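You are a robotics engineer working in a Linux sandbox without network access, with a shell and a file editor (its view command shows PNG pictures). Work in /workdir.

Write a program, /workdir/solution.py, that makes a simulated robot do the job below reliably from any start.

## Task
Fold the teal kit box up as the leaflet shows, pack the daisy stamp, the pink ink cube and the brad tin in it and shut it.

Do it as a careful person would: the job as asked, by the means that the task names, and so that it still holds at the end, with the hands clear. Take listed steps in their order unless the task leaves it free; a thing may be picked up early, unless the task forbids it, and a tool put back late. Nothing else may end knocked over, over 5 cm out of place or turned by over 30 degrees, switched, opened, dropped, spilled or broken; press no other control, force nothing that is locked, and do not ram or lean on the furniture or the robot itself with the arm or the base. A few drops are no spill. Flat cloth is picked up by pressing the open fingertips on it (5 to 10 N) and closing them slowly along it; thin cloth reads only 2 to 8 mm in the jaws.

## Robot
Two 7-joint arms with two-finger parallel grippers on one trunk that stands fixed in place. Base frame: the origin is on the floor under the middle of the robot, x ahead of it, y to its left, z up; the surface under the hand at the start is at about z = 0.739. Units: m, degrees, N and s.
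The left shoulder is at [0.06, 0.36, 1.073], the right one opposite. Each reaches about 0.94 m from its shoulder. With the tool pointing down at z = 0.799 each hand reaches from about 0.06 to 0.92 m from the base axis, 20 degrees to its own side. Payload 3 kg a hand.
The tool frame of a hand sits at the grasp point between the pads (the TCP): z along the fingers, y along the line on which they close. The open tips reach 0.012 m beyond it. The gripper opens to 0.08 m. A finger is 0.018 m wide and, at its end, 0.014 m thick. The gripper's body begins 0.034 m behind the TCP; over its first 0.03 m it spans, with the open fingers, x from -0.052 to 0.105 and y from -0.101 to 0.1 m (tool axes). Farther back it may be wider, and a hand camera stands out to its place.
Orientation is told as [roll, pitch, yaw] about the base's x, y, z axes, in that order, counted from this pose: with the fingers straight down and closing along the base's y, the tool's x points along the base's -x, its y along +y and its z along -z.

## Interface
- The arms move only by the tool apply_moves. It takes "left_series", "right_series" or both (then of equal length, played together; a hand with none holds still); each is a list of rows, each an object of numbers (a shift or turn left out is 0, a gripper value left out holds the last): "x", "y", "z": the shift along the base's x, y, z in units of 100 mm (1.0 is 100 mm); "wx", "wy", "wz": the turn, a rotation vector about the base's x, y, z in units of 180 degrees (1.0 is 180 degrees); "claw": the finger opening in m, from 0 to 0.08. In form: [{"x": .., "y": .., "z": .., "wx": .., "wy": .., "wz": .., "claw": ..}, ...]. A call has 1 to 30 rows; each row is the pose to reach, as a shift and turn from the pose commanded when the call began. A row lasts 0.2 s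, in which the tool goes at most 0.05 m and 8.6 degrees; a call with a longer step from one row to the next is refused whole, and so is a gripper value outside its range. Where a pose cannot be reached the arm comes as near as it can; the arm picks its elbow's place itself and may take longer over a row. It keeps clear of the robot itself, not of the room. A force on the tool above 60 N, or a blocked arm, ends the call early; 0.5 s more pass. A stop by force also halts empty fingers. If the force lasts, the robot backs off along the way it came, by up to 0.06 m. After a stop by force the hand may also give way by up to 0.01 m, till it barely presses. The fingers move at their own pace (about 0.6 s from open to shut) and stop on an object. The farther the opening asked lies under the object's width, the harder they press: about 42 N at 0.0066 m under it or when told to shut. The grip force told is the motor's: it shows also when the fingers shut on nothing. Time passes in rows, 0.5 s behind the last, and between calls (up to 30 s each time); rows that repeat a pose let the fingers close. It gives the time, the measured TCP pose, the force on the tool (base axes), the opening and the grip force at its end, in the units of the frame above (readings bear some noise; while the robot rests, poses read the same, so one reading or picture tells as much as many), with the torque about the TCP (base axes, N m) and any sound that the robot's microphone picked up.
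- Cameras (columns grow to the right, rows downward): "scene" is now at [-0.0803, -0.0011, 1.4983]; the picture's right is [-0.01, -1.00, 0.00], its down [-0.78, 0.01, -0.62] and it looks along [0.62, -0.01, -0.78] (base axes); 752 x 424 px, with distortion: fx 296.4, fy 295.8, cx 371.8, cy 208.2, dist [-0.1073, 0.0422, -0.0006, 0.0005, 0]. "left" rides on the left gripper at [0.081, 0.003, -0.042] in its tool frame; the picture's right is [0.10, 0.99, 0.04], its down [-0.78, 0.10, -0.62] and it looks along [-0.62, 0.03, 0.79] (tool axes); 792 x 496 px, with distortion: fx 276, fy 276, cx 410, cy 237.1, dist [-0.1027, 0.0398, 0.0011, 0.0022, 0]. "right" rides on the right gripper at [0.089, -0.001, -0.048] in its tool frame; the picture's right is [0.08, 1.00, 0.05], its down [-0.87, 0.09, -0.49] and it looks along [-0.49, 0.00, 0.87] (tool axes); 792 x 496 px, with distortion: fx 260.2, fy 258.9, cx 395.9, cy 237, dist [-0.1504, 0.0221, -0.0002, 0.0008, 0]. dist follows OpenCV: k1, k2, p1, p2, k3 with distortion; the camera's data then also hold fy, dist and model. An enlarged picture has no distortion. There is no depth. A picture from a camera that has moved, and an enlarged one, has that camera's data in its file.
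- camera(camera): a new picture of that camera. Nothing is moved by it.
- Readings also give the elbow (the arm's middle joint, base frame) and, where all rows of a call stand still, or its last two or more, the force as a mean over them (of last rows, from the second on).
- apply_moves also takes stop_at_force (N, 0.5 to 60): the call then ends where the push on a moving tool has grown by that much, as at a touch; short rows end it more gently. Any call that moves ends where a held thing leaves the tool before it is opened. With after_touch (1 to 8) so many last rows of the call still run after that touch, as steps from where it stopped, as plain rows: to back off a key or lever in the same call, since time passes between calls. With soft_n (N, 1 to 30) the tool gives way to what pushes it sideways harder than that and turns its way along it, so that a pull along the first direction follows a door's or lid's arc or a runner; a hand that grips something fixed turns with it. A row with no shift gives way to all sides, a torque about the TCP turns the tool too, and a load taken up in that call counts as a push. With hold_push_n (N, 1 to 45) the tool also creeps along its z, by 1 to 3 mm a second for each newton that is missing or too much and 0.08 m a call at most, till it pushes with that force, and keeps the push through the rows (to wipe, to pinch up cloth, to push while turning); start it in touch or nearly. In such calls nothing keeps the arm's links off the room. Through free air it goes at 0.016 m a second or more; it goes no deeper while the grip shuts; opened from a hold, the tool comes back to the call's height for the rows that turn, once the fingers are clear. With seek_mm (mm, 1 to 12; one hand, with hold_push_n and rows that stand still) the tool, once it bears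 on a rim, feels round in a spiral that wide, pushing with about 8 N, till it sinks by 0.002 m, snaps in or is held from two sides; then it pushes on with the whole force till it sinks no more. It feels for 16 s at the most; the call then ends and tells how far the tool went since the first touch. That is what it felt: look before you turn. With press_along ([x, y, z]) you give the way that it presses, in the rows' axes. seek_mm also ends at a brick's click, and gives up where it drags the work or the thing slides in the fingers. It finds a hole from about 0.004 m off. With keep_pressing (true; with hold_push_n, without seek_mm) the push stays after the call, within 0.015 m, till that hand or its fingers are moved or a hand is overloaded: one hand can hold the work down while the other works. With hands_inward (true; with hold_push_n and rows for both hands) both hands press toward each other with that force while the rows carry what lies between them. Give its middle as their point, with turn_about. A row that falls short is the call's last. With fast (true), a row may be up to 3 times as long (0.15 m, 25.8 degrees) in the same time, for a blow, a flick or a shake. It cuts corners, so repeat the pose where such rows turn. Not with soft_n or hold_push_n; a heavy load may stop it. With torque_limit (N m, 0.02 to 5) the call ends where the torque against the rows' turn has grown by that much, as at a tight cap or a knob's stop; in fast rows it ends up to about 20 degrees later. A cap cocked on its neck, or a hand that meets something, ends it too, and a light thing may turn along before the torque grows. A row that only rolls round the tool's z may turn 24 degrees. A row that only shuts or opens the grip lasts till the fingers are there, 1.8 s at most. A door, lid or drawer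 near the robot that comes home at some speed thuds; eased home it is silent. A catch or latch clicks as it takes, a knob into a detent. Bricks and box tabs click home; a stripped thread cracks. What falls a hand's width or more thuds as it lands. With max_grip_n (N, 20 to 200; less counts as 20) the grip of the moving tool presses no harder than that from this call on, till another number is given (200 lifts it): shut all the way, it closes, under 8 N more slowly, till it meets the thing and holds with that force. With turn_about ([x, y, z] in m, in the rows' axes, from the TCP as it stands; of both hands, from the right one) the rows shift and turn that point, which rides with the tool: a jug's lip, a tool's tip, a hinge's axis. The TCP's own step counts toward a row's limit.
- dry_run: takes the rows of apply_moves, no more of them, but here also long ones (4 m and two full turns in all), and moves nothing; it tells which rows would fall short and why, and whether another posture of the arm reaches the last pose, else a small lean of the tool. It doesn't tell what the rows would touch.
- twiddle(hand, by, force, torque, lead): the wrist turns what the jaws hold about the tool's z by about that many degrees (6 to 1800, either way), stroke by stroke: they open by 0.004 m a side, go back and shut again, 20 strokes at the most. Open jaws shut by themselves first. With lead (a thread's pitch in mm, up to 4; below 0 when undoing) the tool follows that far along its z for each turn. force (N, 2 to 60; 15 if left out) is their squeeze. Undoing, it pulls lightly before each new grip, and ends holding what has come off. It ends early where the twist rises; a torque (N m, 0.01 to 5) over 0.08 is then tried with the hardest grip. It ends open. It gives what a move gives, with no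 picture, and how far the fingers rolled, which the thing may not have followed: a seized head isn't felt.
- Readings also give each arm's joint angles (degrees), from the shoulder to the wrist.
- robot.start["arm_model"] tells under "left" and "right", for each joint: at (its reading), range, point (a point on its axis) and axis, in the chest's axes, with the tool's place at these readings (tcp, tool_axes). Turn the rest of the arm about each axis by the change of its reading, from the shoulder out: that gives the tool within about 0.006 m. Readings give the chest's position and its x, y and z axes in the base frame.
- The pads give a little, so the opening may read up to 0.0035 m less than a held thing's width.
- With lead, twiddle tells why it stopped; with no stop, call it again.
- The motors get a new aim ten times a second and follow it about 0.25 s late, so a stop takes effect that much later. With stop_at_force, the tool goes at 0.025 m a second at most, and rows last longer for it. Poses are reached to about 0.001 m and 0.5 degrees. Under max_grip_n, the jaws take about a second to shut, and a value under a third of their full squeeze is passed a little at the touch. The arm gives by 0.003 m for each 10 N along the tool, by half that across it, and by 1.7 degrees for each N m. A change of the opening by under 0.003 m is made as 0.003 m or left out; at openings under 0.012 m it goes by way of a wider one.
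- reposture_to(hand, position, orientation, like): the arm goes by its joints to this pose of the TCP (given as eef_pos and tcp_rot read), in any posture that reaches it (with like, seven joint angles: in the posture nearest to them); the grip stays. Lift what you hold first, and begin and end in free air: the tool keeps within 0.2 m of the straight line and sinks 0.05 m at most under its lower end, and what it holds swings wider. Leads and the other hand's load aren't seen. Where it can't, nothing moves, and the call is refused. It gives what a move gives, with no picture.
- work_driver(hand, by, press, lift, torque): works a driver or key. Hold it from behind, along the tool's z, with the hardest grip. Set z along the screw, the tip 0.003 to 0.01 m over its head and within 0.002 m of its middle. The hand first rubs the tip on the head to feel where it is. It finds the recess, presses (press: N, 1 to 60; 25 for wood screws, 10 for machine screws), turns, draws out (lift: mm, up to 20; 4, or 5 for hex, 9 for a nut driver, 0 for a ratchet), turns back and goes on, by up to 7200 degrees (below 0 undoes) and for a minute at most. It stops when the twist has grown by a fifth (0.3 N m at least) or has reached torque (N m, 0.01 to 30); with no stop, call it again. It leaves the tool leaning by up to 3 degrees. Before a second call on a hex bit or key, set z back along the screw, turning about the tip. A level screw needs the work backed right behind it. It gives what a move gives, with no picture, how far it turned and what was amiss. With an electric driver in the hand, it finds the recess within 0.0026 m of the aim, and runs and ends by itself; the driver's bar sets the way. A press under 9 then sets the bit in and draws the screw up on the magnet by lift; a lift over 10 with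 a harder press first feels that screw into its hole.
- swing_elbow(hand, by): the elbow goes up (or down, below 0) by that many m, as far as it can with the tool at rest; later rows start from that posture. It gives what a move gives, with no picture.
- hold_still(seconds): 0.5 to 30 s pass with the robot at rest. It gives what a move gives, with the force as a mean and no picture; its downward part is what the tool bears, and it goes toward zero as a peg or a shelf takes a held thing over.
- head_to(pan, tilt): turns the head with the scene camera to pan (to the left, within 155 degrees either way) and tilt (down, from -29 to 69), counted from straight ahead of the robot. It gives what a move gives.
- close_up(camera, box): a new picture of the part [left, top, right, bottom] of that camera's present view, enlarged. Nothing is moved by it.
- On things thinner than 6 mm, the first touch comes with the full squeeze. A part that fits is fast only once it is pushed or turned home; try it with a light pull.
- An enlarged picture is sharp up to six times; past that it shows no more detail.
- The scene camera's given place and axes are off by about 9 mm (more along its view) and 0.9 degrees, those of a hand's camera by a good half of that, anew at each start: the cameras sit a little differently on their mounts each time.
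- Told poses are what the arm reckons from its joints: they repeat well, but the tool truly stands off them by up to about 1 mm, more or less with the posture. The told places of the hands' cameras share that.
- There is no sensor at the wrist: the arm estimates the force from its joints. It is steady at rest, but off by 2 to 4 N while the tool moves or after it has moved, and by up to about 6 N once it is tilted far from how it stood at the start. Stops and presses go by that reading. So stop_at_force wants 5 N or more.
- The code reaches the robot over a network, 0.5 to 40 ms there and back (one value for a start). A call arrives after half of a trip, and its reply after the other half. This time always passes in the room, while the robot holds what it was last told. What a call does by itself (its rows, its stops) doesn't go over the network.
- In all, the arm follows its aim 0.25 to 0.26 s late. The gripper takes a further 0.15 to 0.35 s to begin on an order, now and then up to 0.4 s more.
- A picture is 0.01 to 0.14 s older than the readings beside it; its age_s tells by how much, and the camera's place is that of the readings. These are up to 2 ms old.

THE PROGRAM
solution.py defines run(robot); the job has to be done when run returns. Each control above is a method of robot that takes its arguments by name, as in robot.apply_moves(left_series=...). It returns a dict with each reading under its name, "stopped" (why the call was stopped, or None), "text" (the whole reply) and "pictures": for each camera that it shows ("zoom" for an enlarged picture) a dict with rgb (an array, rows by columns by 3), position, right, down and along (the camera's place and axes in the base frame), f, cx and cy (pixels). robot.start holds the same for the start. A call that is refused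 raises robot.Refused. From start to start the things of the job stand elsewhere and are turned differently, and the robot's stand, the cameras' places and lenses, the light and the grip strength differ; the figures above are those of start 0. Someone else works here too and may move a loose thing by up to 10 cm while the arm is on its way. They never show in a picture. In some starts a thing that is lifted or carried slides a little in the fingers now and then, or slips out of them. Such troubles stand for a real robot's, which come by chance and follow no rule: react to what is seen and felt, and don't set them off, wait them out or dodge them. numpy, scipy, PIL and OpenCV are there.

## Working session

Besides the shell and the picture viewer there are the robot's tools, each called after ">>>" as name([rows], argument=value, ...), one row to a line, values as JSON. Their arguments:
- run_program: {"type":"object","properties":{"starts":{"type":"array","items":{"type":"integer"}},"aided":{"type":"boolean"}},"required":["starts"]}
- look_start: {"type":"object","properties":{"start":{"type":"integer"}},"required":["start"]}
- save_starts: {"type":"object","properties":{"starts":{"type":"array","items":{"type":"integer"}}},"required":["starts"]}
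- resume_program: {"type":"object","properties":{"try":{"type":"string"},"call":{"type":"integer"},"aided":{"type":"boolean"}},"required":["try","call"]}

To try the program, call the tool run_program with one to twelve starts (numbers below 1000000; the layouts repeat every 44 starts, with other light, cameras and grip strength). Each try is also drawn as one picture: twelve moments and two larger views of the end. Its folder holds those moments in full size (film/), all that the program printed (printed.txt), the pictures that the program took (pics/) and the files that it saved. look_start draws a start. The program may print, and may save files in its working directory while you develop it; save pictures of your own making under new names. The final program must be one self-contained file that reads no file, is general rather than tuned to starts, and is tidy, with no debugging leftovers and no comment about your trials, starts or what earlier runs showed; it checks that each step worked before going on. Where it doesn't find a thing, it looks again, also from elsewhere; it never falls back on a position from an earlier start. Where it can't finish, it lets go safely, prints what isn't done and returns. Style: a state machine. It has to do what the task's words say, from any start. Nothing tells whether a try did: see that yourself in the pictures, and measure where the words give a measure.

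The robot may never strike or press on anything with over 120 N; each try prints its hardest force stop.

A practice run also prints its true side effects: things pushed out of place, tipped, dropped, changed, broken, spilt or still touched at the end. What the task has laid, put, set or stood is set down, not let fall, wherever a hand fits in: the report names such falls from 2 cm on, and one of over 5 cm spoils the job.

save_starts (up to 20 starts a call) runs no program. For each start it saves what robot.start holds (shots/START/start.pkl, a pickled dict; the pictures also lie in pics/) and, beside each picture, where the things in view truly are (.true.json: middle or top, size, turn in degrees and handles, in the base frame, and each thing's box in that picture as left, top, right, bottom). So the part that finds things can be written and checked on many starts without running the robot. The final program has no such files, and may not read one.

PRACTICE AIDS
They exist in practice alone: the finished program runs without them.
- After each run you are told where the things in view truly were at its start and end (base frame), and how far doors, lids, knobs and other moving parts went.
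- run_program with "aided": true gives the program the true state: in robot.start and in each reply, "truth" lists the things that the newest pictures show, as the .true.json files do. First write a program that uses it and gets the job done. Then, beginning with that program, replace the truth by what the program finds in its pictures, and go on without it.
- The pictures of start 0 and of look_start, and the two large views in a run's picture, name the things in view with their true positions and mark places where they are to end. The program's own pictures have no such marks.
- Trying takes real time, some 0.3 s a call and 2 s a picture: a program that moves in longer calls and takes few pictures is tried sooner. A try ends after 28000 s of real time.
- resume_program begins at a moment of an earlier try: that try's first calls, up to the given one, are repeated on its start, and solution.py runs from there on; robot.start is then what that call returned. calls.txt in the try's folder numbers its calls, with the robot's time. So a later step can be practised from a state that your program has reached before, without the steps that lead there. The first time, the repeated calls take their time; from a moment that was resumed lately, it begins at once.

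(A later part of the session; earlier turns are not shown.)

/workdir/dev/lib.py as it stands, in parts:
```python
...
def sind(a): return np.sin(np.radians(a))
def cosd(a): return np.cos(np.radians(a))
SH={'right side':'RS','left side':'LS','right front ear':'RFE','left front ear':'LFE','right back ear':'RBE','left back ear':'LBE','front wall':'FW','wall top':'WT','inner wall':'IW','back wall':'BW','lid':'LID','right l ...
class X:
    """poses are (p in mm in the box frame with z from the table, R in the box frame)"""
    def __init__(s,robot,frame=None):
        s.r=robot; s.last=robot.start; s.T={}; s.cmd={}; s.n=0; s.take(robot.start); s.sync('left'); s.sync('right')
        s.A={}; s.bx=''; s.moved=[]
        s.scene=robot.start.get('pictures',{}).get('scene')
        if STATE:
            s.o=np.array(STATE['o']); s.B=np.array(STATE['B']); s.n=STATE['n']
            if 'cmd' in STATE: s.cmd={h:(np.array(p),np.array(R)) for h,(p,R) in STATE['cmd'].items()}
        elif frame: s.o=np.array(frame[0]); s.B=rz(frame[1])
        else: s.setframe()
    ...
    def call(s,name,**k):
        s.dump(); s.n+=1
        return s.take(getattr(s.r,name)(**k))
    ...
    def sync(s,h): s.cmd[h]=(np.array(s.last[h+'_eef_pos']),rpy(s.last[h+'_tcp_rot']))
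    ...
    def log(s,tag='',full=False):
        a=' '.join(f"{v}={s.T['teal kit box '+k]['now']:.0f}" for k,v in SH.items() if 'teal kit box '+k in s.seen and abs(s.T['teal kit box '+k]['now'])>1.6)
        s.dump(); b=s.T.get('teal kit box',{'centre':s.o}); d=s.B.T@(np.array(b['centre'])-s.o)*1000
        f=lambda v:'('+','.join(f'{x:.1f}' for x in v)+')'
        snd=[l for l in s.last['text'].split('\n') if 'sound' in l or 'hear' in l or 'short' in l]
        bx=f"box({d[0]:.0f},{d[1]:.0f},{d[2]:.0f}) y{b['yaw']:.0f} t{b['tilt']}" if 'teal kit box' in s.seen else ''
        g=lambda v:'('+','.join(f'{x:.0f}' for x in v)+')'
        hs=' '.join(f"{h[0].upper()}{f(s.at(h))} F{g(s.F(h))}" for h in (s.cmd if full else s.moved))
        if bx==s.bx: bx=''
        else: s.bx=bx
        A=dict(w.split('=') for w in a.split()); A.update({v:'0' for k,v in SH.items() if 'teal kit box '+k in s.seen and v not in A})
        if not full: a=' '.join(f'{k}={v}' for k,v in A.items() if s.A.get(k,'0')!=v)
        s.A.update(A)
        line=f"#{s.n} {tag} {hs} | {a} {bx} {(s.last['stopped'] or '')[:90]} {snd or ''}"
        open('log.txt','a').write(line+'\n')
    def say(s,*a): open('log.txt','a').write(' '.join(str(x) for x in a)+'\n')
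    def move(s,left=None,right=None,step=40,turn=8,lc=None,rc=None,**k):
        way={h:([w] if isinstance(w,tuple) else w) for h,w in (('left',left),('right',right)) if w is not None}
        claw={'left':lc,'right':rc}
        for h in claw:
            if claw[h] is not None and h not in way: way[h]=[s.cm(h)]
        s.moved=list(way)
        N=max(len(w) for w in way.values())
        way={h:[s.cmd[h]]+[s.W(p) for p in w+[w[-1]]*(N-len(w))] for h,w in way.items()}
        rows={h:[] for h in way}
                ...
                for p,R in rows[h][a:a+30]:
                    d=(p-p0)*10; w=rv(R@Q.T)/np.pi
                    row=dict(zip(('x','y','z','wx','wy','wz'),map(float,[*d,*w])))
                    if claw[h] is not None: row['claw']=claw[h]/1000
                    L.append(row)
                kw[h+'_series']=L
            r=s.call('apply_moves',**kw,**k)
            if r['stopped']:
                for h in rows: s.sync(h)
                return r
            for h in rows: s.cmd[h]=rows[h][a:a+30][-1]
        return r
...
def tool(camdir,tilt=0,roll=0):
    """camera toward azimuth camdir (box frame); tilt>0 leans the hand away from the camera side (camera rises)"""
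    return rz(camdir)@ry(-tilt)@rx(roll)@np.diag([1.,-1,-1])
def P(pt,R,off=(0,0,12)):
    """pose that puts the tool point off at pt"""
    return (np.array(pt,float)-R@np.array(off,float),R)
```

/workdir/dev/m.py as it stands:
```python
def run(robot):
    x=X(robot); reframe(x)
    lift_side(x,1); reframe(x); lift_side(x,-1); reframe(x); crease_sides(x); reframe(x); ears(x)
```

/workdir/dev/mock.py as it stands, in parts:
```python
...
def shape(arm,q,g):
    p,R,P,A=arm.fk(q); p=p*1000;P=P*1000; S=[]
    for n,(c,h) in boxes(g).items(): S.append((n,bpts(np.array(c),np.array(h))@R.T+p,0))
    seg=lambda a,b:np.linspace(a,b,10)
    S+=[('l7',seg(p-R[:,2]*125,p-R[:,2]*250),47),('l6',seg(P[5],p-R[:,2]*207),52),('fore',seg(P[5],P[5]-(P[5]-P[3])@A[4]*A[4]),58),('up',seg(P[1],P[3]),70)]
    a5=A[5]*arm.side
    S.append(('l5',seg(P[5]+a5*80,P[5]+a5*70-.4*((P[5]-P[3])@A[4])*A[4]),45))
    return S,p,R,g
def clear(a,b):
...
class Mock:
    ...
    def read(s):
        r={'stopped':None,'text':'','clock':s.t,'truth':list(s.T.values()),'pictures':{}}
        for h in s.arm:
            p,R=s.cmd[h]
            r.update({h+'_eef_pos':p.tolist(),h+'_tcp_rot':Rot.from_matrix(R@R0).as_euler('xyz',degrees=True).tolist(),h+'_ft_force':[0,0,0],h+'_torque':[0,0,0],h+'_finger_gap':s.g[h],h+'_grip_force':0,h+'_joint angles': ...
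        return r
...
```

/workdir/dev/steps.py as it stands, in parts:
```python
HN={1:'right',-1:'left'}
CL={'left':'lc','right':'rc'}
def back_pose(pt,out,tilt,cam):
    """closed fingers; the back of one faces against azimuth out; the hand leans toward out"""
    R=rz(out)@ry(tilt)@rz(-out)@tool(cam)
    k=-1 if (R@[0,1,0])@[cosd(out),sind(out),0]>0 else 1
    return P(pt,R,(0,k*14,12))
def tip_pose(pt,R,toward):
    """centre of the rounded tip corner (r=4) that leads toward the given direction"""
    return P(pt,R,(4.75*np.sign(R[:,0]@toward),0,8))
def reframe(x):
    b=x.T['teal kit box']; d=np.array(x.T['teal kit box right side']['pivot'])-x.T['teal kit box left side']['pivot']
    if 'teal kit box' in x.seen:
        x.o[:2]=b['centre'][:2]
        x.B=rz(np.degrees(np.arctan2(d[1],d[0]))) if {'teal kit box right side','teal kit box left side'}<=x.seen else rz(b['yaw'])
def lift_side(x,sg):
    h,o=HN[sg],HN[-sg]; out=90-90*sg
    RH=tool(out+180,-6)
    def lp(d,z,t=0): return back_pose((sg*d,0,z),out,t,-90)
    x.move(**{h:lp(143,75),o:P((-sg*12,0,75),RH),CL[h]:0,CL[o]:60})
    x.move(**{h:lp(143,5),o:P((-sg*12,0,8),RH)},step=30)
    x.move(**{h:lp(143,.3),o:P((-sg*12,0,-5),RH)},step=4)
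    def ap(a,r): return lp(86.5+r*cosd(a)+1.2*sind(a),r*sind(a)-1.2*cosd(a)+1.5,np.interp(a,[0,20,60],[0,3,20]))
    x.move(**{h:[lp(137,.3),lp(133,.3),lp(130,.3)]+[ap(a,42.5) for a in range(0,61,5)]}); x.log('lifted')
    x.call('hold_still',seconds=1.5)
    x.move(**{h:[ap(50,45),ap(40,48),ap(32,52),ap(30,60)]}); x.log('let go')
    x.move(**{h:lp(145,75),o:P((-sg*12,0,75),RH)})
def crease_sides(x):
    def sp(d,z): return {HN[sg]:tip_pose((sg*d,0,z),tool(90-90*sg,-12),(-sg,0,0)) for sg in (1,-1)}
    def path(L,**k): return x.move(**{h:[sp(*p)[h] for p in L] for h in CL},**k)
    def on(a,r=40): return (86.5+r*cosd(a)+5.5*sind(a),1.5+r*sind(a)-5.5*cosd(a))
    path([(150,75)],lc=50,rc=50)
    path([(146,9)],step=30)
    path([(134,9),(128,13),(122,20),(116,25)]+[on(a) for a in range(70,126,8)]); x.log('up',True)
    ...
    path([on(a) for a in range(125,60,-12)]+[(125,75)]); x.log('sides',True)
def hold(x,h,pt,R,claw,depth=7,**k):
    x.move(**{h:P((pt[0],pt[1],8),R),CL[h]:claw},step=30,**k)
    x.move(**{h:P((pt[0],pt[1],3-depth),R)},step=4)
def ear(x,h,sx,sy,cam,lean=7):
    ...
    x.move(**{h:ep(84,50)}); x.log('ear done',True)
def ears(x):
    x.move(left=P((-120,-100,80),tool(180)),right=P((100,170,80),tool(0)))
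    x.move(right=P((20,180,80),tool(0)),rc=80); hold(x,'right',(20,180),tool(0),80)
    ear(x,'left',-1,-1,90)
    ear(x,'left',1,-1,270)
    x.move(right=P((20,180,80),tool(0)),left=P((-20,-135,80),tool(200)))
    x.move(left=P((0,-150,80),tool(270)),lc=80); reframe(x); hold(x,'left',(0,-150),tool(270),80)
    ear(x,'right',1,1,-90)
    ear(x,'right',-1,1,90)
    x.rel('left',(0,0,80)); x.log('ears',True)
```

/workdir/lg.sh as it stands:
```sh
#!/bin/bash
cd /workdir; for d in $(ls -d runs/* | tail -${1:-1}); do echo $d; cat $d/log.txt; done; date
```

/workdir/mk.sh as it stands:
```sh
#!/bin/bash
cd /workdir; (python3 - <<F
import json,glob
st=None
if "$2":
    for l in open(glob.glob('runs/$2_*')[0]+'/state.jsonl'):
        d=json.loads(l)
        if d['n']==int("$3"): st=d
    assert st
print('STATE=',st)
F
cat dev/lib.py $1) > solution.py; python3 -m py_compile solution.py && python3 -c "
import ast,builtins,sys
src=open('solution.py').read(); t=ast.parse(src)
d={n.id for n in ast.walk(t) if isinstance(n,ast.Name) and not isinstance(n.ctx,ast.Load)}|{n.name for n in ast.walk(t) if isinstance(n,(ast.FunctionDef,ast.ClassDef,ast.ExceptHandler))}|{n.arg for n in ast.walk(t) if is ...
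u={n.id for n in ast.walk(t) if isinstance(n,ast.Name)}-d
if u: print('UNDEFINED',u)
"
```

```bash
cd /workdir; ./mk.sh "dev/steps.py dev/m.py"; python3 dev/mock.py 17
```

```text
#4 clear 7 blk/body low 20 lg2 joint 35 rJ4 err 0 ['lift_side:129']
#6 clear 19 blk/body low 20 lg2 joint 34 rJ4 err 0 ['lift_side:131']
#8 clear 5 body/body low 99 rg2 joint 34 rJ4 err 0 ['lift_side:125']
#11 clear 7 body/blk low 20 rg1 joint 37 lJ4 err 0 ['lift_side:129']
#13 clear 19 body/blk low 20 rg1 joint 36 lJ4 err 0 ['lift_side:131']
#17 clear 18 l5/l5 low 27 lg1 joint 36 rJ4 err 0 ['crease_sides:139', 'path:135']
#18 clear -13 l5/l5 low 48 lg1 joint 39 rJ4 err 0 ['crease_sides:140', 'path:135']
#20 clear 4 l5/l5 low 54 rg2 joint 34 rJ4 err 0 ['crease_sides:142', 'path:135']
#33 clear 11 body/l5 low 22 rg1 joint 33 lJ4 err 0 ['ears:162', 'ear:158']
#34 clear -25 l7/fore low 22 rg1 joint 34 lJ4 err 0 ['ears:163', 'ear:150']
#35 clear -14 l7/fore low 22 rg1 joint 61 lJ2 err 0 ['ears:163', 'ear:151']
#36 clear 7 l7/fore low 22 rg1 joint 61 lJ2 err 0 ['ears:163', 'ear:152']
#37 clear -24 l7/fore low 22 rg1 joint 61 lJ4 err 0 ['ears:163', 'ear:153']
#38 clear -37 l7/fore low 22 rg1 joint 61 lJ2 err 0 ['ears:163', 'ear:154']
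#40 clear -36 l7/fore low 22 rg1 joint 61 lJ2 err 0 ['ears:163', 'ear:156']
#41 clear -22 l7/fore low 22 rg1 joint 62 lJ4 err 0 ['ears:163', 'ear:157']
#42 clear -53 l7/fore low 22 rg1 joint 62 lJ4 err 0 ['ears:163', 'ear:158']
#43 clear -15 l7/l5 low 50 rg1 joint 34 lJ4 err 0 ['ears:164']
#50 clear 20 l7/l5 low 22 lg1 joint 53 rJ4 err 0 ['ears:166', 'ear:153']
#51 clear 10 l7/l5 low 22 lg1 joint 48 rJ4 err 0 ['ears:166', 'ear:154']
#53 clear 9 l7/l5 low 22 lg1 joint 48 rJ4 err 0 ['ears:166', 'ear:156']
#59 clear 12 l7/l5 low 22 lg1 joint 51 rJ2 err 0 ['ears:167', 'ear:153']
#60 clear -5 fore/l5 low 22 lg1 joint 58 rJ2 err 0 ['ears:167', 'ear:154']
#62 clear 1 fore/l5 low 22 lg1 joint 58 rJ2 err 0 ['ears:167', 'ear:156']
#63 clear 9 l7/l5 low 22 lg1 joint 58 rJ2 err 0 ['ears:167', 'ear:157']
#65 clear -17 l7/l5 low 62 lg1 joint 36 lJ4 err 0 ['ears:168', 'rel:91']
calls 65 time 132
```

```bash
cd /workdir; python3 - <<'E'
s=open('dev/steps.py').read()
i=s.index('def ears(x):')
s=s[:i]+'''def ears(x):
    for sx in (1,-1):
        h,o=HN[sx],HN[-sx]; RH=tool(90+90*sx,-15)
        for sy in (-1,1):
            x.move(**{h:P((sx*130,sy*60,85),tool(90-90*sx-sx*sy*30)),o:P((-sx*48,-sy*20,85),RH),CL[o]:50})
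            hold(x,o,(-sx*48,-sy*20),RH,50)
            ear(x,h,sx,sy,90-90*sx-sx*sy*90)
            x.move(**{h:P((sx*130,sy*60,85),tool(90-90*sx)),o:P((-sx*48,-sy*20,85),RH)}); reframe(x)
    x.log('ears',True)
'''
s=s.replace("RH=tool(out+180,-6)","RH=tool(out+180,-10)").replace("tool(90-90*sg,-12)","tool(90-90*sg,-17)")
s=s.replace("x.move(**{h:lp(143,75),o:P((-sg*12,0,75),RH),CL[h]:0,CL[o]:60})","x.move(**{h:lp(143,75),o:P((-sg*100,0,75),RH),CL[h]:0,CL[o]:60}); x.move(**{o:P((-sg*12,0,75),RH)})")
open('dev/steps.py','w').write(s)
E
./mk.sh "dev/steps.py dev/m.py"; python3 dev/mock.py 17
```

```text
#5 clear 11 blk/body low 19 lg2 joint 35 rJ4 err 0 ['lift_side:129']
#13 clear 11 body/blk low 19 rg1 joint 37 lJ4 err 0 ['lift_side:129']
#19 clear 17 l5/l5 low 19 rcam joint 37 rJ4 err 0 ['crease_sides:139', 'path:135']
#20 clear -14 l5/l5 low 40 rcam joint 40 rJ4 err 0 ['crease_sides:140', 'path:135']
#22 clear 3 l5/l5 low 46 rcam joint 35 rJ4 err 0 ['crease_sides:142', 'path:135']
#26 clear 9 l5/body low 16 lcam joint 20 rJ4 err 0 ['ears:165', 'ear:150']
#27 clear 19 l5/body low 16 lcam joint 20 rJ4 err 0 ['ears:165', 'ear:151']
#29 clear 12 l5/l5 low 16 lcam joint 22 rJ4 err 0 ['ears:165', 'ear:153']
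#30 clear -14 l5/l5 low 16 lcam joint 31 rJ4 err 0 ['ears:165', 'ear:154']
#32 clear -11 l5/l5 low 16 lcam joint 29 rJ4 err 0 ['ears:165', 'ear:156']
#33 clear 18 l5/l5 low 16 lcam joint 29 rJ4 err 0 ['ears:165', 'ear:157']
#34 clear 20 l5/l7 low 16 lcam joint 27 rJ4 err 0 ['ears:165', 'ear:158']
#42 clear 4 l5/l5 low 16 lcam joint 53 rJ4 err 0 ['ears:165', 'ear:153']
#43 clear 1 l5/l5 low 16 lcam joint 48 rJ4 err 0 ['ears:165', 'ear:154']
#45 clear -2 l5/l5 low 16 lcam joint 48 rJ4 err 0 ['ears:165', 'ear:156']
#46 clear 4 l5/l5 low 16 lcam joint 54 rJ4 err 0 ['ears:165', 'ear:157']
#47 clear 15 l5/l5 low 16 lcam joint 52 rJ4 err 0 ['ears:165', 'ear:158']
#52 clear 8 body/l5 low 16 rcam joint 25 lJ4 err 0 ['ears:165', 'ear:150']
#53 clear 19 body/l5 low 16 rcam joint 26 lJ4 err 0 ['ears:165', 'ear:151']
#55 clear 12 l6/l5 low 16 rcam joint 28 lJ4 err 0 ['ears:165', 'ear:153']
#56 clear 12 l6/l5 low 16 rcam joint 37 lJ4 err 0 ['ears:165', 'ear:154']
#58 clear 12 l6/l5 low 16 rcam joint 36 lJ4 err 0 ['ears:165', 'ear:156']
#59 clear 12 l6/l5 low 16 rcam joint 36 lJ4 err 0 ['ears:165', 'ear:157']
#60 clear 13 l7/l5 low 16 rcam joint 33 lJ4 err 0 ['ears:165', 'ear:158']
#66 clear 18 l5/l5 low 16 rcam joint 59 lJ4 err 0 ['ears:165', 'ear:151']
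#67 clear 18 l5/l5 low 16 rcam joint 61 lJ4 err 0 ['ears:165', 'ear:152']
#68 clear -7 l5/l5 low 16 rcam joint 57 lJ4 err 0 ['ears:165', 'ear:153']
#69 clear -6 l5/l5 low 16 rcam joint 52 lJ4 err 0 ['ears:165', 'ear:154']
#71 clear -12 l5/l5 low 16 rcam joint 53 lJ4 err 0 ['ears:165', 'ear:156']
#72 clear -11 l5/l5 low 16 rcam joint 58 lJ4 err 0 ['ears:165', 'ear:157']
#73 clear -0 l5/l5 low 16 rcam joint 56 lJ4 err 0 ['ears:165', 'ear:158']
#74 clear 16 l5/l5 low 45 rcam joint 36 rJ4 err 0 ['ears:166']
calls 74 time 138
```

>>> run_program(starts=[17], aided=true)

```text
start 17: the program ran to its end; ended at 152 s after 74 calls; force stops 1, the hardest at 65 N; side effects: none; picture: runs/015_start17/film.png
truly, at the start (base frame, m): teal kit box middle [0.505, -0.032, 0.751], turned -88.0 degrees; daisy stamp middle [0.418, 0.217, 0.765], turned -20.0 degrees; teal kit box inside top [0.507, -0.032, 0.752], turned -88.0 degrees; pink ink cube middle [0.412, 0.287, 0.766], turned 36.0 degrees; brad tin middle [0.438, 0.399, 0.765], turned 20.0 degrees; teal kit box front wall middle [0.409, -0.036, 0.751], turned to -0.0 degrees (shut 90.0, open 0.0); teal kit box wall top middle [0.381, -0.038, 0.751], turned to -0.0 degrees (shut 90.0, open 0.0); teal kit box inner wall middle [0.354, -0.039, 0.751], turned to -0.0 degrees (shut 90.0, open 0.0); teal kit box right front ear middle [0.412, -0.147, 0.751], turned to -0.0 degrees (shut 90.0, open 0.0); teal kit box left front ear middle [0.403, 0.074, 0.751], turned to -0.0 degrees (shut 90.0, open 0.0); teal kit box right side middle [0.51, -0.144, 0.751], turned to 0.0 degrees (shut 90.0, open 0.0); teal kit box left side middle [0.5, 0.079, 0.751], turned to -0.0 degrees (shut 90.0, open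 0.0); kit goods board middle [0.423, 0.299, 0.752], turned 165.0 degrees; teal kit box back wall middle [0.601, -0.028, 0.751], turned to -0.0 degrees (shut 90.0, open 0.0); teal kit box right back ear middle [0.605, -0.139, 0.751], turned to 0.0 degrees (shut 90.0, open 0.0); teal kit box left back ear middle [0.596, 0.082, 0.751], turned to 0.0 degrees (shut 90.0, open 0.0)
truly, at the end (base frame, m): teal kit box middle [0.572, -0.098, 0.751], turned -166.0 degrees; daisy stamp middle [0.418, 0.217, 0.765], turned -20.0 degrees; teal kit box inside top [0.573, -0.099, 0.752], turned -166.0 degrees; pink ink cube middle [0.412, 0.287, 0.766], turned 36.0 degrees; brad tin middle [0.438, 0.399, 0.765], turned 20.0 degrees; teal kit box right side middle [0.47, -0.122, 0.767], turned to 41.8 degrees (shut 90.0, open 0.0); teal kit box left side middle [0.679, -0.072, 0.761], turned to 23.0 degrees (shut 90.0, open 0.0); teal kit box right front ear middle [0.448, -0.028, 0.767], turned to 0.0 degrees (shut 90.0, open 0.0); teal kit box front wall middle [0.55, -0.004, 0.751], turned to 0.1 degrees (shut 90.0, open 0.0); teal kit box left back ear middle [0.701, -0.165, 0.76], turned to -0.1 degrees (shut 90.0, open 0.0); teal kit box right back ear middle [0.493, -0.215, 0.768], turned to 1.4 degrees (shut 90.0, open 0.0); teal kit box wall top middle [0.543, 0.023, 0.751], turned to 0.5 degrees (shut 90.0, open 0.0); teal kit box left front ear middle [0.656, 0.022, 0.76], turned to -0.1 degrees (shut 90.0, open 0.0); teal kit box back wall middle [0.595, -0.191, 0.751], turned to -0.0 degrees (shut 90.0, open 0.0); teal kit box inner wall middle [0.537, 0.05, 0.751], turned to 0.4 degrees (shut 90.0, open 0.0); kit box leaflet middle [0.921, -0.001, 0.882], turned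 -78.0 degrees
truly, parts that move: teal kit box front wall turns from 90 (shut) to 0 (open) degrees: -0 at the start, -2.9 to 0.6 on the way, 0.1 at the end; teal kit box wall top turns from 90 (shut) to 0 (open) degrees: -0 at the start, -0 to 0.7 on the way, 0.5 at the end; teal kit box inner wall turns from 90 (shut) to 0 (open) degrees: -0 at the start, -0 to 1.4 on the way, 0.4 at the end; teal kit box right front ear turns from 90 (shut) to 0 (open) degrees: -0 at the start, -0 to -0 on the way, 0 at the end; teal kit box left front ear turns from 90 (shut) to 0 (open) degrees: -0 at the start, -0.1 to -0 on the way, -0.1 at the end; teal kit box right side turns from 90 (shut) to 0 (open) degrees: 0 at the start, 0 to 93.2 on the way, 41.8 at the end; teal kit box left side turns from 90 (shut) to 0 (open) degrees: -0 at the start, -0 to 79.2 on the way, 23 at the end; teal kit box back wall turns from 90 (shut) to 0 (open) degrees: -0 at the start, -1.9 to 0.8 on the way, -0 at the end
```

```bash
cd /workdir; ./lg.sh | head -20; cat > dev/cl.py <<'E'
import sys; sys.path.insert(0,'dev')
from mock import *
np.set_printoptions(precision=0,suppress=True,linewidth=200)
d=glob.glob(f'runs/{sys.argv[1]}*')[0]; m=Mock(int(d.split('start')[1].split('_')[0])%44); last=None
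for st in map(json.loads,open(d+'/state.jsonl')):
    if st['n']==last: continue
    last=st['n']; q={h:np.radians(st['q'][h]) for h in m.arm}
    c=clear(*[shape(m.arm[h],q[h],.03) for h in q])
    if c[0]<25: print(st['n'],np.array(st['q']['left']),np.array(st['q']['right']),'%.0f %s'%c)
E
python3 dev/cl.py 015
```

```text
runs/015_start17
#5 lifted R(130.1,1.6,47.1) F(11,-1,7) | RS=54 box(-1,2,1) y-88 t0  
#7 let go R(154.4,0.6,40.9) F(-1,0,-1) | RS=26 box(0,3,1) y-88 t0  
#13 lifted L(-128.8,0.7,47.5) F(-9,-3,6) | LS=55 box(1,2,1) y-88 t0  
#15 let go L(-154.5,0.0,40.4) F(0,-3,-1) | LS=27 box(0,3,1) y-88 t0  
#19 up L(-99.4,3.3,43.5) F(-49,-1,1) R(99.9,3.7,45.5) F(51,1,0) | RS=78 LS=79 box(0,6,32) y-88 t1  
#20 over L(-100.2,4.7,39.5) F(-3,-0,1) R(100.1,4.7,43.1) F(1,1,-0) | RS=82 LS=79 BW=-2 box(0,7,30) y-88 t2 stopped in row 2 (left hand): the force on the tool passed its limit at 65 N (the readings 
#21 held L(-99.9,4.5,39.9) F(-3,-1,0) R(100.2,4.9,43.5) F(1,1,-0) | RS=82 LS=79 BW=-2   
#22 sides L(-131.3,0.1,81.7) F(2,-3,-0) R(131.4,-0.7,81.4) F(-0,2,-2) | RS=50 LS=47 BW=-2 box(3,-2,39) y-88 t6  
#28 fork R(89.9,-97.4,41.6) F(-1,2,4) | RS=54 LS=3 BW=0 box(13,-13,1) y-121 t0  
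#29 ear90 R(58.5,-72.6,44.1) F(-3,-12,10) | RS=87 LS=18 box(16,9,1) y-134 t0  
#30 ear138 R(64.5,-51.2,44.2) F(-14,-12,9) | RS=93 LS=23 box(90,32,1) y-178 t0  
[-0.31, 0.37, 2.35] 0.0187
#34 ear done L(-48.7,21.1,16.8) F(0,-3,18) R(67.4,-72.2,92.5) F(-1,0,-2) | RS=56 LS=23 box(88,27,1) y-178 t0  
#41 fork R(93.3,98.5,39.8) F(7,2,5) | RS=34 RBE=-2 box(-18,-0,1) y-170 t0  
#42 ear90 R(61.7,67.6,42.7) F(1,1,2) | RBE=2 box(-39,-23,1) y-167 t0  
#43 ear138 R(71.6,45.3,42.7) F(-0,2,3) | RS=33   
[0.2, 0.19, 0.04] 0.0034
#47 ear done L(-54.0,-18.4,16.7) F(-0,1,16) R(66.7,70.7,92.8) F(-1,2,-0) | RS=42 LS=23 box(-39,-22,1) y-167 t0  
#54 fork L(-90.5,-97.3,40.0) F(1,2,0) |  box(-1,-1,1) y-167 t0  
4 [ 25.  36.  14. 122.  -1.  16. -50.] [ 23.  27.  -2. 138.   3.  15.  16.] 24 blk/body
12 [ 36.  28.  -6. 135.  11.  17.  23.] [ 14.  34.  18. 129.  -5.  14. -59.] 25 body/blk
43 [  18.   63.   31.   73.  -20.   62. -131.] [ 12.  19.   7. 148. -35.   8.   4.] 22 l5/l6
44 [  18.   63.   31.   73.  -20.   62. -131.] [ 13.  19.   7. 148. -35.   8.   4.] 22 l5/l6
62 [ 30.  74.  18.  34. -18.  74. -99.] [ 26.  18.   2. 139. -27.  10.  40.] -14 l5/l6
63 [ 30.  74.  18.  34. -18.  74. -99.] [ 34.  30.  -8. 135. -33.   0.  47.] 19 l5/l7
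64 [ 30.  74.  18.  35. -18.  74. -99.] [ 34.  31.  -8. 135. -33.  -1.  48.] 23 l5/l7
65 [ 32.  78.  18.  26. -17.  78. -93.] [ 34.  31.  -8. 135. -33.  -1.  48.] 13 l5/l7
66 [ 32.  78.  14.  32. -14.  71. -92.] [ 34.  31.  -8. 135. -33.  -1.  48.] -8 l5/l7
67 [ 32.  78.  14.  33. -14.  71. -92.] [ 34.  31.  -8. 135. -33.  -1.  48.] -8 l5/l7
68 [  14.   63.   33.   68.  -24.   55. -177.] [ 34.  31.  -8. 135. -33.  -1.  48.] 20 l5/l6
69 [  -4.   91.   82.   62.  -75.   81. -209.] [ 34.  31.  -8. 135. -33.  -1.  47.] 23 body/blk
70 [  -4.   91.   82.   62.  -75.   81. -209.] [ 34.  31.  -8. 135. -33.  -1.  47.] 22 body/blk
```

View /workdir/runs/015_start17/film.png

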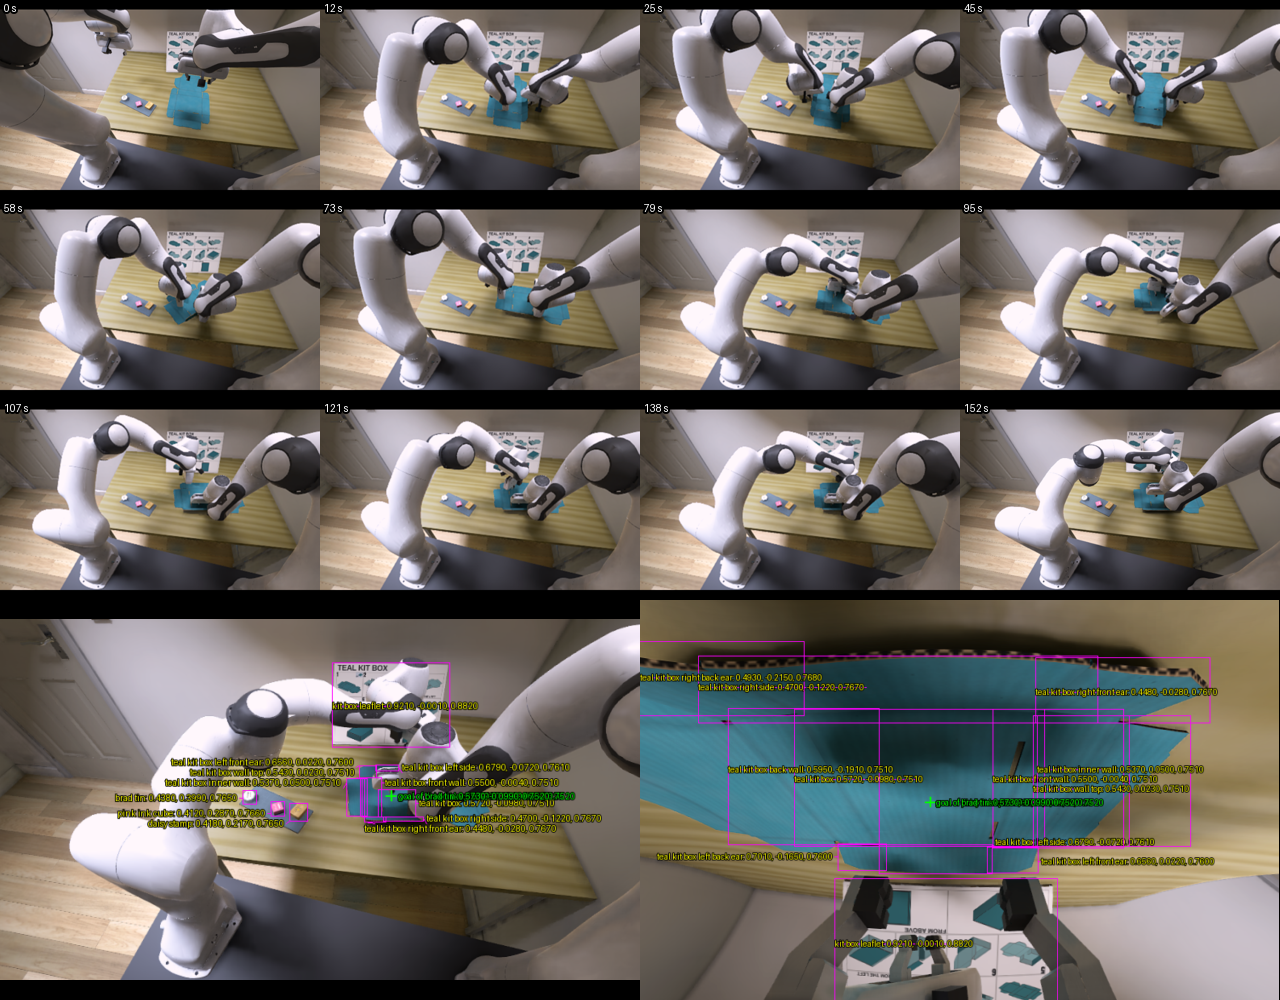

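```bash
cd /workdir; cat dev/e5.py dev/e6.py; sed -n '/^def run/,$p' runs/013_start17/solution.py; cat runs/011_start17/log.txt runs/012_start17/log.txt
```

```text
def run(robot):
    x=X(robot); x.scene=robot.start['pictures']['scene']
    def pose(sg,d,z,tilt):
        R=ry(sg*tilt)@tool(-90)
        k=-1 if sg*(R@[0,1,0])[0]>0 else 1
        return P((sg*d,0,z),R,(0,k*14,12))
    def both(d,z,tilt,**k): x.move(right=pose(1,d,z,tilt),**k)
    RL=tool(180,-18)
    both(142,100,0,lc=60,rc=0,left=P((-10,0,100),RL))
    both(142,5,0,left=P((-10,0,8),RL)); both(142,0.3,0,step=3,left=P((-10,0,-4),RL)); x.log('down')
    for d in (133,129):
        both(d,0.3,0,step=2); x.log(f'in{d}')
    def ap(a,r): return pose(1,86.5+r*cosd(a)+1.2*sind(a),r*sind(a)-1.2*cosd(a)+1.5,np.interp(a,[0,30,70,120],[0,5,28,38]))
    cur=[0]
    def rr(a): return np.interp(a,[0,40,60],[42.5,41,38])
    def arc(a,r=None):
        x.move(right=[ap(b,r or rr(b)) for b in np.linspace(cur[0],a,int(abs(a-cur[0])/4)+2)[1:]]); cur[0]=a; x.log(f'arc{a}')
    for a in (20,40,60): arc(a)
    x.zoom()
    for a in (50,40,30,20): arc(a,38)
    for a in (50,70,90,80,70,60,50,40): arc(a,38)
    for a in (70,90,105,120,105,90,80,70,60): arc(a,38)
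    for t in (2,10,30): x.call('hold_still',seconds=t); x.log(f'wait{t}')
    x.zoom()
def run(robot):
    x=X(robot)
    def pose(sg,d,z,tilt):
        R=ry(sg*tilt)@tool(-90)
        k=-1 if sg*(R@[0,1,0])[0]>0 else 1
        return P((sg*d,0,z),R,(0,k*14,12))
    def ap(a,r): return pose(1,86.5+r*cosd(a)+1.2*sind(a),r*sind(a)-1.2*cosd(a)+1.5,np.interp(a,[0,30,70,120,170],[0,5,28,38,44]))
    def fold(a,t):
        x.move(right=[ap(b,40) for b in np.linspace(65,a,12)],step=6)
        x.call('hold_still',seconds=t)
        x.move(right=[ap(b,40) for b in np.linspace(a,55,12)],step=6); x.log('rel')
    fold(132,5)
    x.move(right=pose(1,140,60,10))
    x.rel('left',(0,0,70))
    RL=tool(180); RR=tool(0)
    x.move(left=P((-40,170,70),RL),right=P((125,-105,70),RR))
    x.move(left=P((-40,170,8),RL),right=P((125,-105,22),RR)); x.move(left=P((-40,170,-1),RL),step=3); x.log('hold',True)
    for d in range(106,60,-4):
        r=x.move(right=P((d,-105,22),RR),step=4); x.log(f'ear{d}',True); x.say(x.last['left_torque'],x.last['right_torque'])
        if np.linalg.norm(x.F('right'))>8: break
    x.call('camera',camera='right')
def run(robot):
    x=X(robot)
    def pose(sg,d,z,tilt):
        R=ry(sg*tilt)@tool(-90)
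        k=-1 if sg*(R@[0,1,0])[0]>0 else 1
        return P((sg*d,0,z),R,(0,k*14,12))
    def ap(a,r): return pose(1,86.5+r*cosd(a)+1.2*sind(a),r*sind(a)-1.2*cosd(a)+1.5,np.interp(a,[0,30,70,120,170],[0,5,28,38,44]))
    def fold(a,t):
        x.move(right=[ap(b,40) for b in np.linspace(65,a,12)],step=6)
        for k in range(int(t//30)): x.call('hold_still',seconds=30)
        if t%30: x.call('hold_still',seconds=t%30)
        x.log(f'fold{a} {t} {time.time()%10000:.0f}',True)
        x.move(right=[ap(b,40) for b in np.linspace(a,55,12)],step=6); x.log('rel')
    for t in (0,10,20,30,60,120): fold(131,t)
    x.call('hold_still',seconds=30); x.log('wait',True)
    x.move(right=pose(1,140,60,10))
    x.rel('left',(0,0,70))
    RL=tool(180); RR=tool(0)
    x.move(left=P((-40,170,70),RL),right=P((125,-105,70),RR))
    x.move(left=P((-40,170,8),RL),right=P((125,-105,22),RR)); x.move(left=P((-40,170,-1),RL),step=3); x.log('hold')
    def ear(a): 
        return P((88-42*sind(a)+14*cosd(a),-66-42*cosd(a)-14*sind(a),22),RR)
    for a0,a1 in ((0,45),(45,90),(90,120),(120,135),(135,145),(145,155),(155,165)):
        r=x.move(right=[ear(b) for b in np.linspace(a0,a1,6)],stop_at_force=10); x.log(f'ear{a1}')
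        if r['stopped']: break
    x.zoom()
    x.move(right=[ear(b) for b in np.linspace(a1,60,12)]); x.log('rel',True)
    x.rel('right',(0,0,60)); x.zoom()
#3 down L(-13.1,1.0,17.0) F(-1,-6,22) R(155.9,0.2,12.7) F(0,0,0) |  box(1,1,1) y-88 t0  
#4 in133 R(149.5,-0.0,12.8) F(7,-1,3) |    
#5 in129 R(147.1,0.6,12.8) F(12,-0,4) |  box(-1,2,1) y-88 t0  
#6 arc20 R(144.9,0.7,25.2) F(12,-1,-2) | RS=16   
#7 arc40 R(139.3,0.9,37.5) F(12,-1,4) | RS=34 box(-2,2,1) y-88 t0  
#8 arc60 R(126.2,0.4,40.4) F(4,-1,1) | RS=56 box(-2,3,1) y-87 t0  
#10 arc50 R(130.0,0.6,38.2) F(3,1,-0) | RS=50   
#11 arc40 R(133.6,0.8,35.7) F(6,-2,2) | RS=44   
#12 arc30 R(136.9,0.9,32.1) F(7,-2,4) | RS=36   
#13 arc20 R(140.2,0.7,26.2) F(9,-1,6) | RS=28   
#14 arc50 R(130.6,0.7,37.7) F(5,2,-0) | RS=50   
#15 arc70 R(120.4,0.3,41.5) F(5,-1,1) | RS=65 box(-1,3,1) y-88 t0  
#16 arc90 R(107.1,0.6,43.6) F(5,2,2) | RS=86   
#17 arc80 R(113.2,0.4,42.1) F(2,1,1) | RS=76   
#18 arc70 R(118.3,0.5,40.6) F(1,2,-1) | RS=68   
#19 arc60 R(124.3,-0.0,39.5) F(-0,-0,-1) | RS=60   
#20 arc50 R(128.3,0.0,37.7) F(1,1,-2) | RS=54   
#21 arc40 R(132.4,0.7,34.8) F(1,-1,1) | RS=48   
#22 arc70 R(119.2,-0.4,40.7) F(1,-2,0) | RS=67   
#23 arc90 R(106.7,-0.1,42.8) F(4,1,-0) | RS=87   
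#24 arc105 R(97.2,0.1,41.2) F(4,-2,1) | RS=102   
#25 arc120 R(87.1,0.5,37.2) F(4,-2,1) | RS=118   
#26 arc105 R(96.5,0.2,40.2) F(1,0,-0) | RS=104   
#27 arc90 R(106.1,-0.0,42.3) F(1,3,-1) | RS=89 box(0,3,1) y-88 t0  
#28 arc80 R(112.7,0.3,42.3) F(1,1,-2) | RS=78   
#29 arc70 R(118.6,0.4,40.6) F(1,1,1) | RS=68   
#30 arc60 R(123.7,-0.2,39.1) F(1,1,-1) | RS=61   
#31 wait2 R(123.8,-0.2,39.4) F(1,1,-1) |    
#32 wait10 R(123.9,-0.2,39.4) F(2,1,-1) |    
#33 wait30 R(124.0,-0.2,39.5) F(2,1,-1) |    
#31 r R(132.2,0.2,33.8) F(0,1,-0) | RS=59 box(0,3,1) y-88 t0  
#32 r R(147.6,-0.1,28.5) F(-2,1,2) |    
#33 released R(162.1,1.0,23.2) F(0,1,-0) | RS=59   
#34 wait R(162.0,0.9,23.2) F(0,1,0) | RS=59   
#35 fold120 R(86.9,0.2,38.1) F(1,-0,2) | RS=119   
#36 unfold R(116.7,-0.1,43.7) F(-1,1,1) | RS=74   
#37 r R(132.9,0.1,33.1) F(-0,1,0) | RS=62   
#38 r R(148.1,0.4,28.3) F(1,-1,-2) |    
#39 released R(162.1,1.0,23.2) F(0,1,-0) | RS=62   
#40 fold120 R(87.6,0.4,38.6) F(2,-1,-1) | RS=118   
#41 held20 R(87.1,0.4,38.4) F(2,-0,-2) | RS=119   
#42 unfold R(116.7,0.7,43.4) F(0,-1,-0) | RS=74   
#43 r R(132.9,-0.2,33.3) F(-2,0,0) | RS=70   
#44 r R(147.5,0.2,29.2) F(-1,1,0) |    
#45 released R(162.2,0.3,23.4) F(1,1,-0) | RS=70   
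#50 fold150 R(76.9,1.1,30.8) F(12,-2,23) | RS=136 RFE=-4 RBE=-4   
#53 unfold R(116.1,0.5,43.9) F(-1,-0,0) | RS=77 RFE=0 RBE=0   
#54 r R(133.3,0.5,33.1) F(1,-1,-0) |    
#55 r R(147.3,0.5,28.7) F(-2,2,0) |    
#56 released R(162.3,0.9,22.9) F(-0,0,1) | RS=77   
#58 fold175 R(77.0,3.8,29.7) F(5,-2,-3) | RS=138 RFE=-10 RBE=-10 box(-3,4,1) y-87 t0 stopped in row 7 (right hand): the force on the tool passed its limit at 118 N (the readings are from after the stop); the commanded pose is now the measured one 
#60 unfold R(76.0,4.0,29.2) F(-1,0,2) | RS=132 RFE=-2 RBE=-2 box(-8,5,1) y-87 t0 stopped in row 2 (right hand): the force on the tool passed its limit at 60 N (the readings are from after the stop); the commanded pose is now the measured one 
#61 r R(132.3,0.3,32.9) F(-1,-2,-1) | RS=80 box(-15,6,1) y-88 t0  
#62 r R(146.4,0.3,28.2) F(0,-2,0) |    
#63 released R(160.5,0.3,23.2) F(-1,-1,-1) | RS=80 RFE=-2 RBE=-2 box(-15,7,1) y-88 t0  
#64 wait R(161.1,0.2,22.8) F(-1,-0,-1) | RS=80 RFE=-2 RBE=-2   
```

```bash
cd /workdir; python3 - <<'E'
s=open('dev/steps.py').read()
i=s.index('def lift_side'); j=s.index('def hold(')
s=s[:i]+'''def lift_side(x,sg):
    h,o=HN[sg],HN[-sg]; out=90-90*sg
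    RH=tool(out+180,-10); hx=-sg*32
    def lp(d,z,t=0): return back_pose((sg*d,0,z),out,t,-90)
    x.move(**{h:lp(143,75),o:P((-sg*100,0,75),RH),CL[h]:0,CL[o]:60}); x.move(**{o:P((hx,0,75),RH)})
    x.move(**{h:lp(143,5),o:P((hx,0,8),RH)},step=30)
    x.move(**{h:lp(143,.3),o:P((hx,0,-6),RH)},step=4)
    def ap(a,r): return lp(86.5+r*cosd(a)+1.2*sind(a),r*sind(a)-1.2*cosd(a)+1.5,np.interp(a,[0,25,70],[0,4,22]))
    x.move(**{h:[lp(137,.3),lp(133,.3),lp(130,.3)]+[ap(a,np.interp(a,[0,40,60],[42.5,41,38])) for a in [*range(0,60,5),*range(60,101,8)]]}); x.log('lifted')
    RP=tool(out,-12)
    def on(a,r=38): return tip_pose((sg*(86.5+r*cosd(a)+5.5*sind(a)),0,1.5+r*sind(a)-5.5*cosd(a)),RP,(-sg,0,0))
    x.move(**{h:[ap(a,38) for a in (85,70,55)]+[lp(140,35,15),tip_pose((sg*142,0,28),RP,(-sg,0,0))]}); x.log('let go')
    x.move(**{h:[tip_pose((sg*122,0,26),RP,(-sg,0,0))]+[on(a) for a in range(54,127,8)]}); x.log('up',True)
    x.move(**{h:[on(a) for a in range(128,141,2)]},stop_at_force=8,ok=True); x.log('over')
    x.call('hold_still',seconds=8); x.log('held')
    x.move(**{h:[on(a) for a in range(125,60,-12)]+[tip_pose((sg*125,0,75),RP,(-sg,0,0))]})
    x.move(**{o:P((hx,0,75),RH)}); x.log('side',True)
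'''+s[j:]
open('dev/steps.py','w').write(s)
s=open('dev/lib.py').read()
s=s.replace("lc=None,rc=None,**k):","lc=None,rc=None,ok=False,**k):").replace("""                for h in rows: s.sync(h)
                return r""","""                for h in rows: s.sync(h)
                if not ok: s.log('STOP',True); raise Stop()
                return r""").replace("class X:","class Stop(Exception): pass\nclass X:")
s=s.replace("""        open('log.txt','a').write(line+'\\n')
""","""        open('log.txt','a').write(line+'\\n')
        if np.linalg.norm(d)>s.limit and tag!='STOP': raise Stop()
""").replace("s.A={}; s.bx=''","s.limit=20; s.A={}; s.bx=''")
s+='''def run(robot):
    x=X(robot)
    try: main(x)
    except Stop: x.call('camera',camera='left'); x.call('camera',camera='right')
'''
open('dev/lib.py','w').write(s)
open('dev/m.py','w').write('''def main(x):
    reframe(x); lift_side(x,1); reframe(x); lift_side(x,-1); reframe(x); ears(x)
''')
E
./mk.sh "dev/steps.py dev/m.py"; python3 dev/mock.py 17 | head -12
```

```text
#7 clear 8 l5/l5 low 18 lg2 joint 35 rJ4 err 0 ['main:171', 'lift_side:140']
#8 clear -1 l5/l5 low 18 lg2 joint 39 rJ4 err 0 ['main:171', 'lift_side:141']
#10 clear 7 l5/l5 low 18 lg2 joint 34 rJ4 err 0 ['main:171', 'lift_side:143']
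#16 clear 7 l5/l5 low 18 rg2 joint 38 lJ4 err 0 ['main:171', 'lift_side:136']
#17 clear 11 l5/l5 low 18 rg2 joint 36 lJ4 err 0 ['main:171', 'lift_side:139']
#18 clear -27 l5/l5 low 18 rg2 joint 38 lJ4 err 0 ['main:171', 'lift_side:140']
#19 clear -37 l5/l5 low 18 rg2 joint 43 lJ4 err 0 ['main:171', 'lift_side:141']
#21 clear -29 l5/l5 low 18 rg2 joint 36 lJ4 err 0 ['main:171', 'lift_side:143']
#22 clear 20 l5/l5 low 45 rg2 joint 41 rJ4 err 0 ['main:171', 'lift_side:144']
#26 clear 10 l5/body low 16 lcam joint 20 rJ4 err 0 ['main:171', 'ears:167', 'ear:152']
#29 clear 13 l5/l5 low 16 lcam joint 22 rJ4 err 0 ['main:171', 'ears:167', 'ear:155']
#30 clear -13 l5/l5 low 16 lcam joint 31 rJ4 err 0 ['main:171', 'ears:167', 'ear:156']
```

>>> run_program(starts=[17], aided=true)

```text
start 17: the program ran to its end; ended at 123 s after 57 calls; force stops 0; side effects: kit box is still touched; kit box left front ear is still touched; kit box right back ear is still touched; picture: runs/016_start17/film.png
truly, at the start (base frame, m): teal kit box middle [0.505, -0.032, 0.751], turned -88.0 degrees; daisy stamp middle [0.418, 0.217, 0.765], turned -20.0 degrees; teal kit box inside top [0.507, -0.032, 0.752], turned -88.0 degrees; pink ink cube middle [0.412, 0.287, 0.766], turned 36.0 degrees; brad tin middle [0.438, 0.399, 0.765], turned 20.0 degrees; teal kit box front wall middle [0.409, -0.036, 0.751], turned to -0.0 degrees (shut 90.0, open 0.0); teal kit box wall top middle [0.381, -0.038, 0.751], turned to -0.0 degrees (shut 90.0, open 0.0); teal kit box inner wall middle [0.354, -0.039, 0.751], turned to -0.0 degrees (shut 90.0, open 0.0); teal kit box right front ear middle [0.412, -0.147, 0.751], turned to -0.0 degrees (shut 90.0, open 0.0);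 teal kit box left front ear middle [0.403, 0.074, 0.751], turned to -0.0 degrees (shut 90.0, open 0.0); teal kit box right side middle [0.51, -0.144, 0.751], turned to 0.0 degrees (shut 90.0, open 0.0); teal kit box left side middle [0.5, 0.079, 0.751], turned to -0.0 degrees (shut 90.0, open 0.0); kit goods board middle [0.423, 0.299, 0.752], turned 165.0 degrees; teal kit box back wall middle [0.601, -0.028, 0.751], turned to -0.0 degrees (shut 90.0, open 0.0); teal kit box right back ear middle [0.605, -0.139, 0.751], turned to 0.0 degrees (shut 90.0, open 0.0); teal kit box left back ear middle [0.596, 0.082, 0.751], turned to 0.0 degrees (shut 90.0, open 0.0)
truly, at the end (base frame, m): teal kit box middle [0.512, -0.046, 0.751], turned -88.0 degrees; daisy stamp middle [0.418, 0.217, 0.765], turned -20.0 degrees; teal kit box inside top [0.514, -0.046, 0.752], turned -88.0 degrees; pink ink cube middle [0.412, 0.287, 0.766], turned 36.0 degrees; brad tin middle [0.438, 0.399, 0.765], turned 20.0 degrees; teal kit box left front ear middle [0.435, 0.016, 0.782], turned to 76.9 degrees (shut 90.0, open 0.0); teal kit box right side middle [0.516, -0.132, 0.776], turned to 90.0 degrees (shut 90.0, open 0.0); teal kit box right back ear middle [0.589, -0.103, 0.775], turned to 77.7 degrees (shut 90.0, open 0.0); teal kit box left side middle [0.509, 0.047, 0.775], turned to 74.7 degrees (shut 90.0, open 0.0); teal kit box back wall middle [0.609, -0.042, 0.751], turned to 0.0 degrees (shut 90.0, open 0.0); teal kit box front wall middle [0.416, -0.05, 0.751], turned to 0.0 degrees (shut 90.0, open 0.0); teal kit box right front ear middle [0.439, -0.107, 0.775], turned to 74.1 degrees (shut 90.0, open 0.0); teal kit box wall top middle [0.388, -0.051, 0.751], turned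 to 0.2 degrees (shut 90.0, open 0.0); teal kit box inner wall middle [0.361, -0.052, 0.751], turned to 0.1 degrees (shut 90.0, open 0.0); teal kit box left back ear middle [0.604, 0.051, 0.774], turned to -0.9 degrees (shut 90.0, open 0.0); teal kit box lid middle [0.7, -0.039, 0.751], turned to -0.0 degrees (shut 90.0, open 0.0)
truly, parts that move: teal kit box front wall turns from 90 (shut) to 0 (open) degrees: -0 at the start, -0 to -0 on the way, 0 at the end; teal kit box wall top turns from 90 (shut) to 0 (open) degrees: -0 at the start, -0 to 0.2 on the way, 0.2 at the end; teal kit box inner wall turns from 90 (shut) to 0 (open) degrees: -0 at the start, -0 to 0.1 on the way, 0.1 at the end; teal kit box right front ear turns from 90 (shut) to 0 (open) degrees: -0 at the start, -9.9 to 131.8 on the way, 74.1 at the end; teal kit box left front ear turns from 90 (shut) to 0 (open) degrees: -0 at the start, -7.7 to 77.1 on the way, 76.9 at the end; teal kit box right side turns from 90 (shut) to 0 (open) degrees: 0 at the start, 0 to 139.3 on the way, 90 at the end; teal kit box left side turns from 90 (shut) to 0 (open) degrees: -0 at the start, -0 to 138.2 on the way, 74.7 at the end; teal kit box back wall turns from 90 (shut) to 0 (open) degrees: -0 at the start, -0 to 0.1 on the way, 0 at the end
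```

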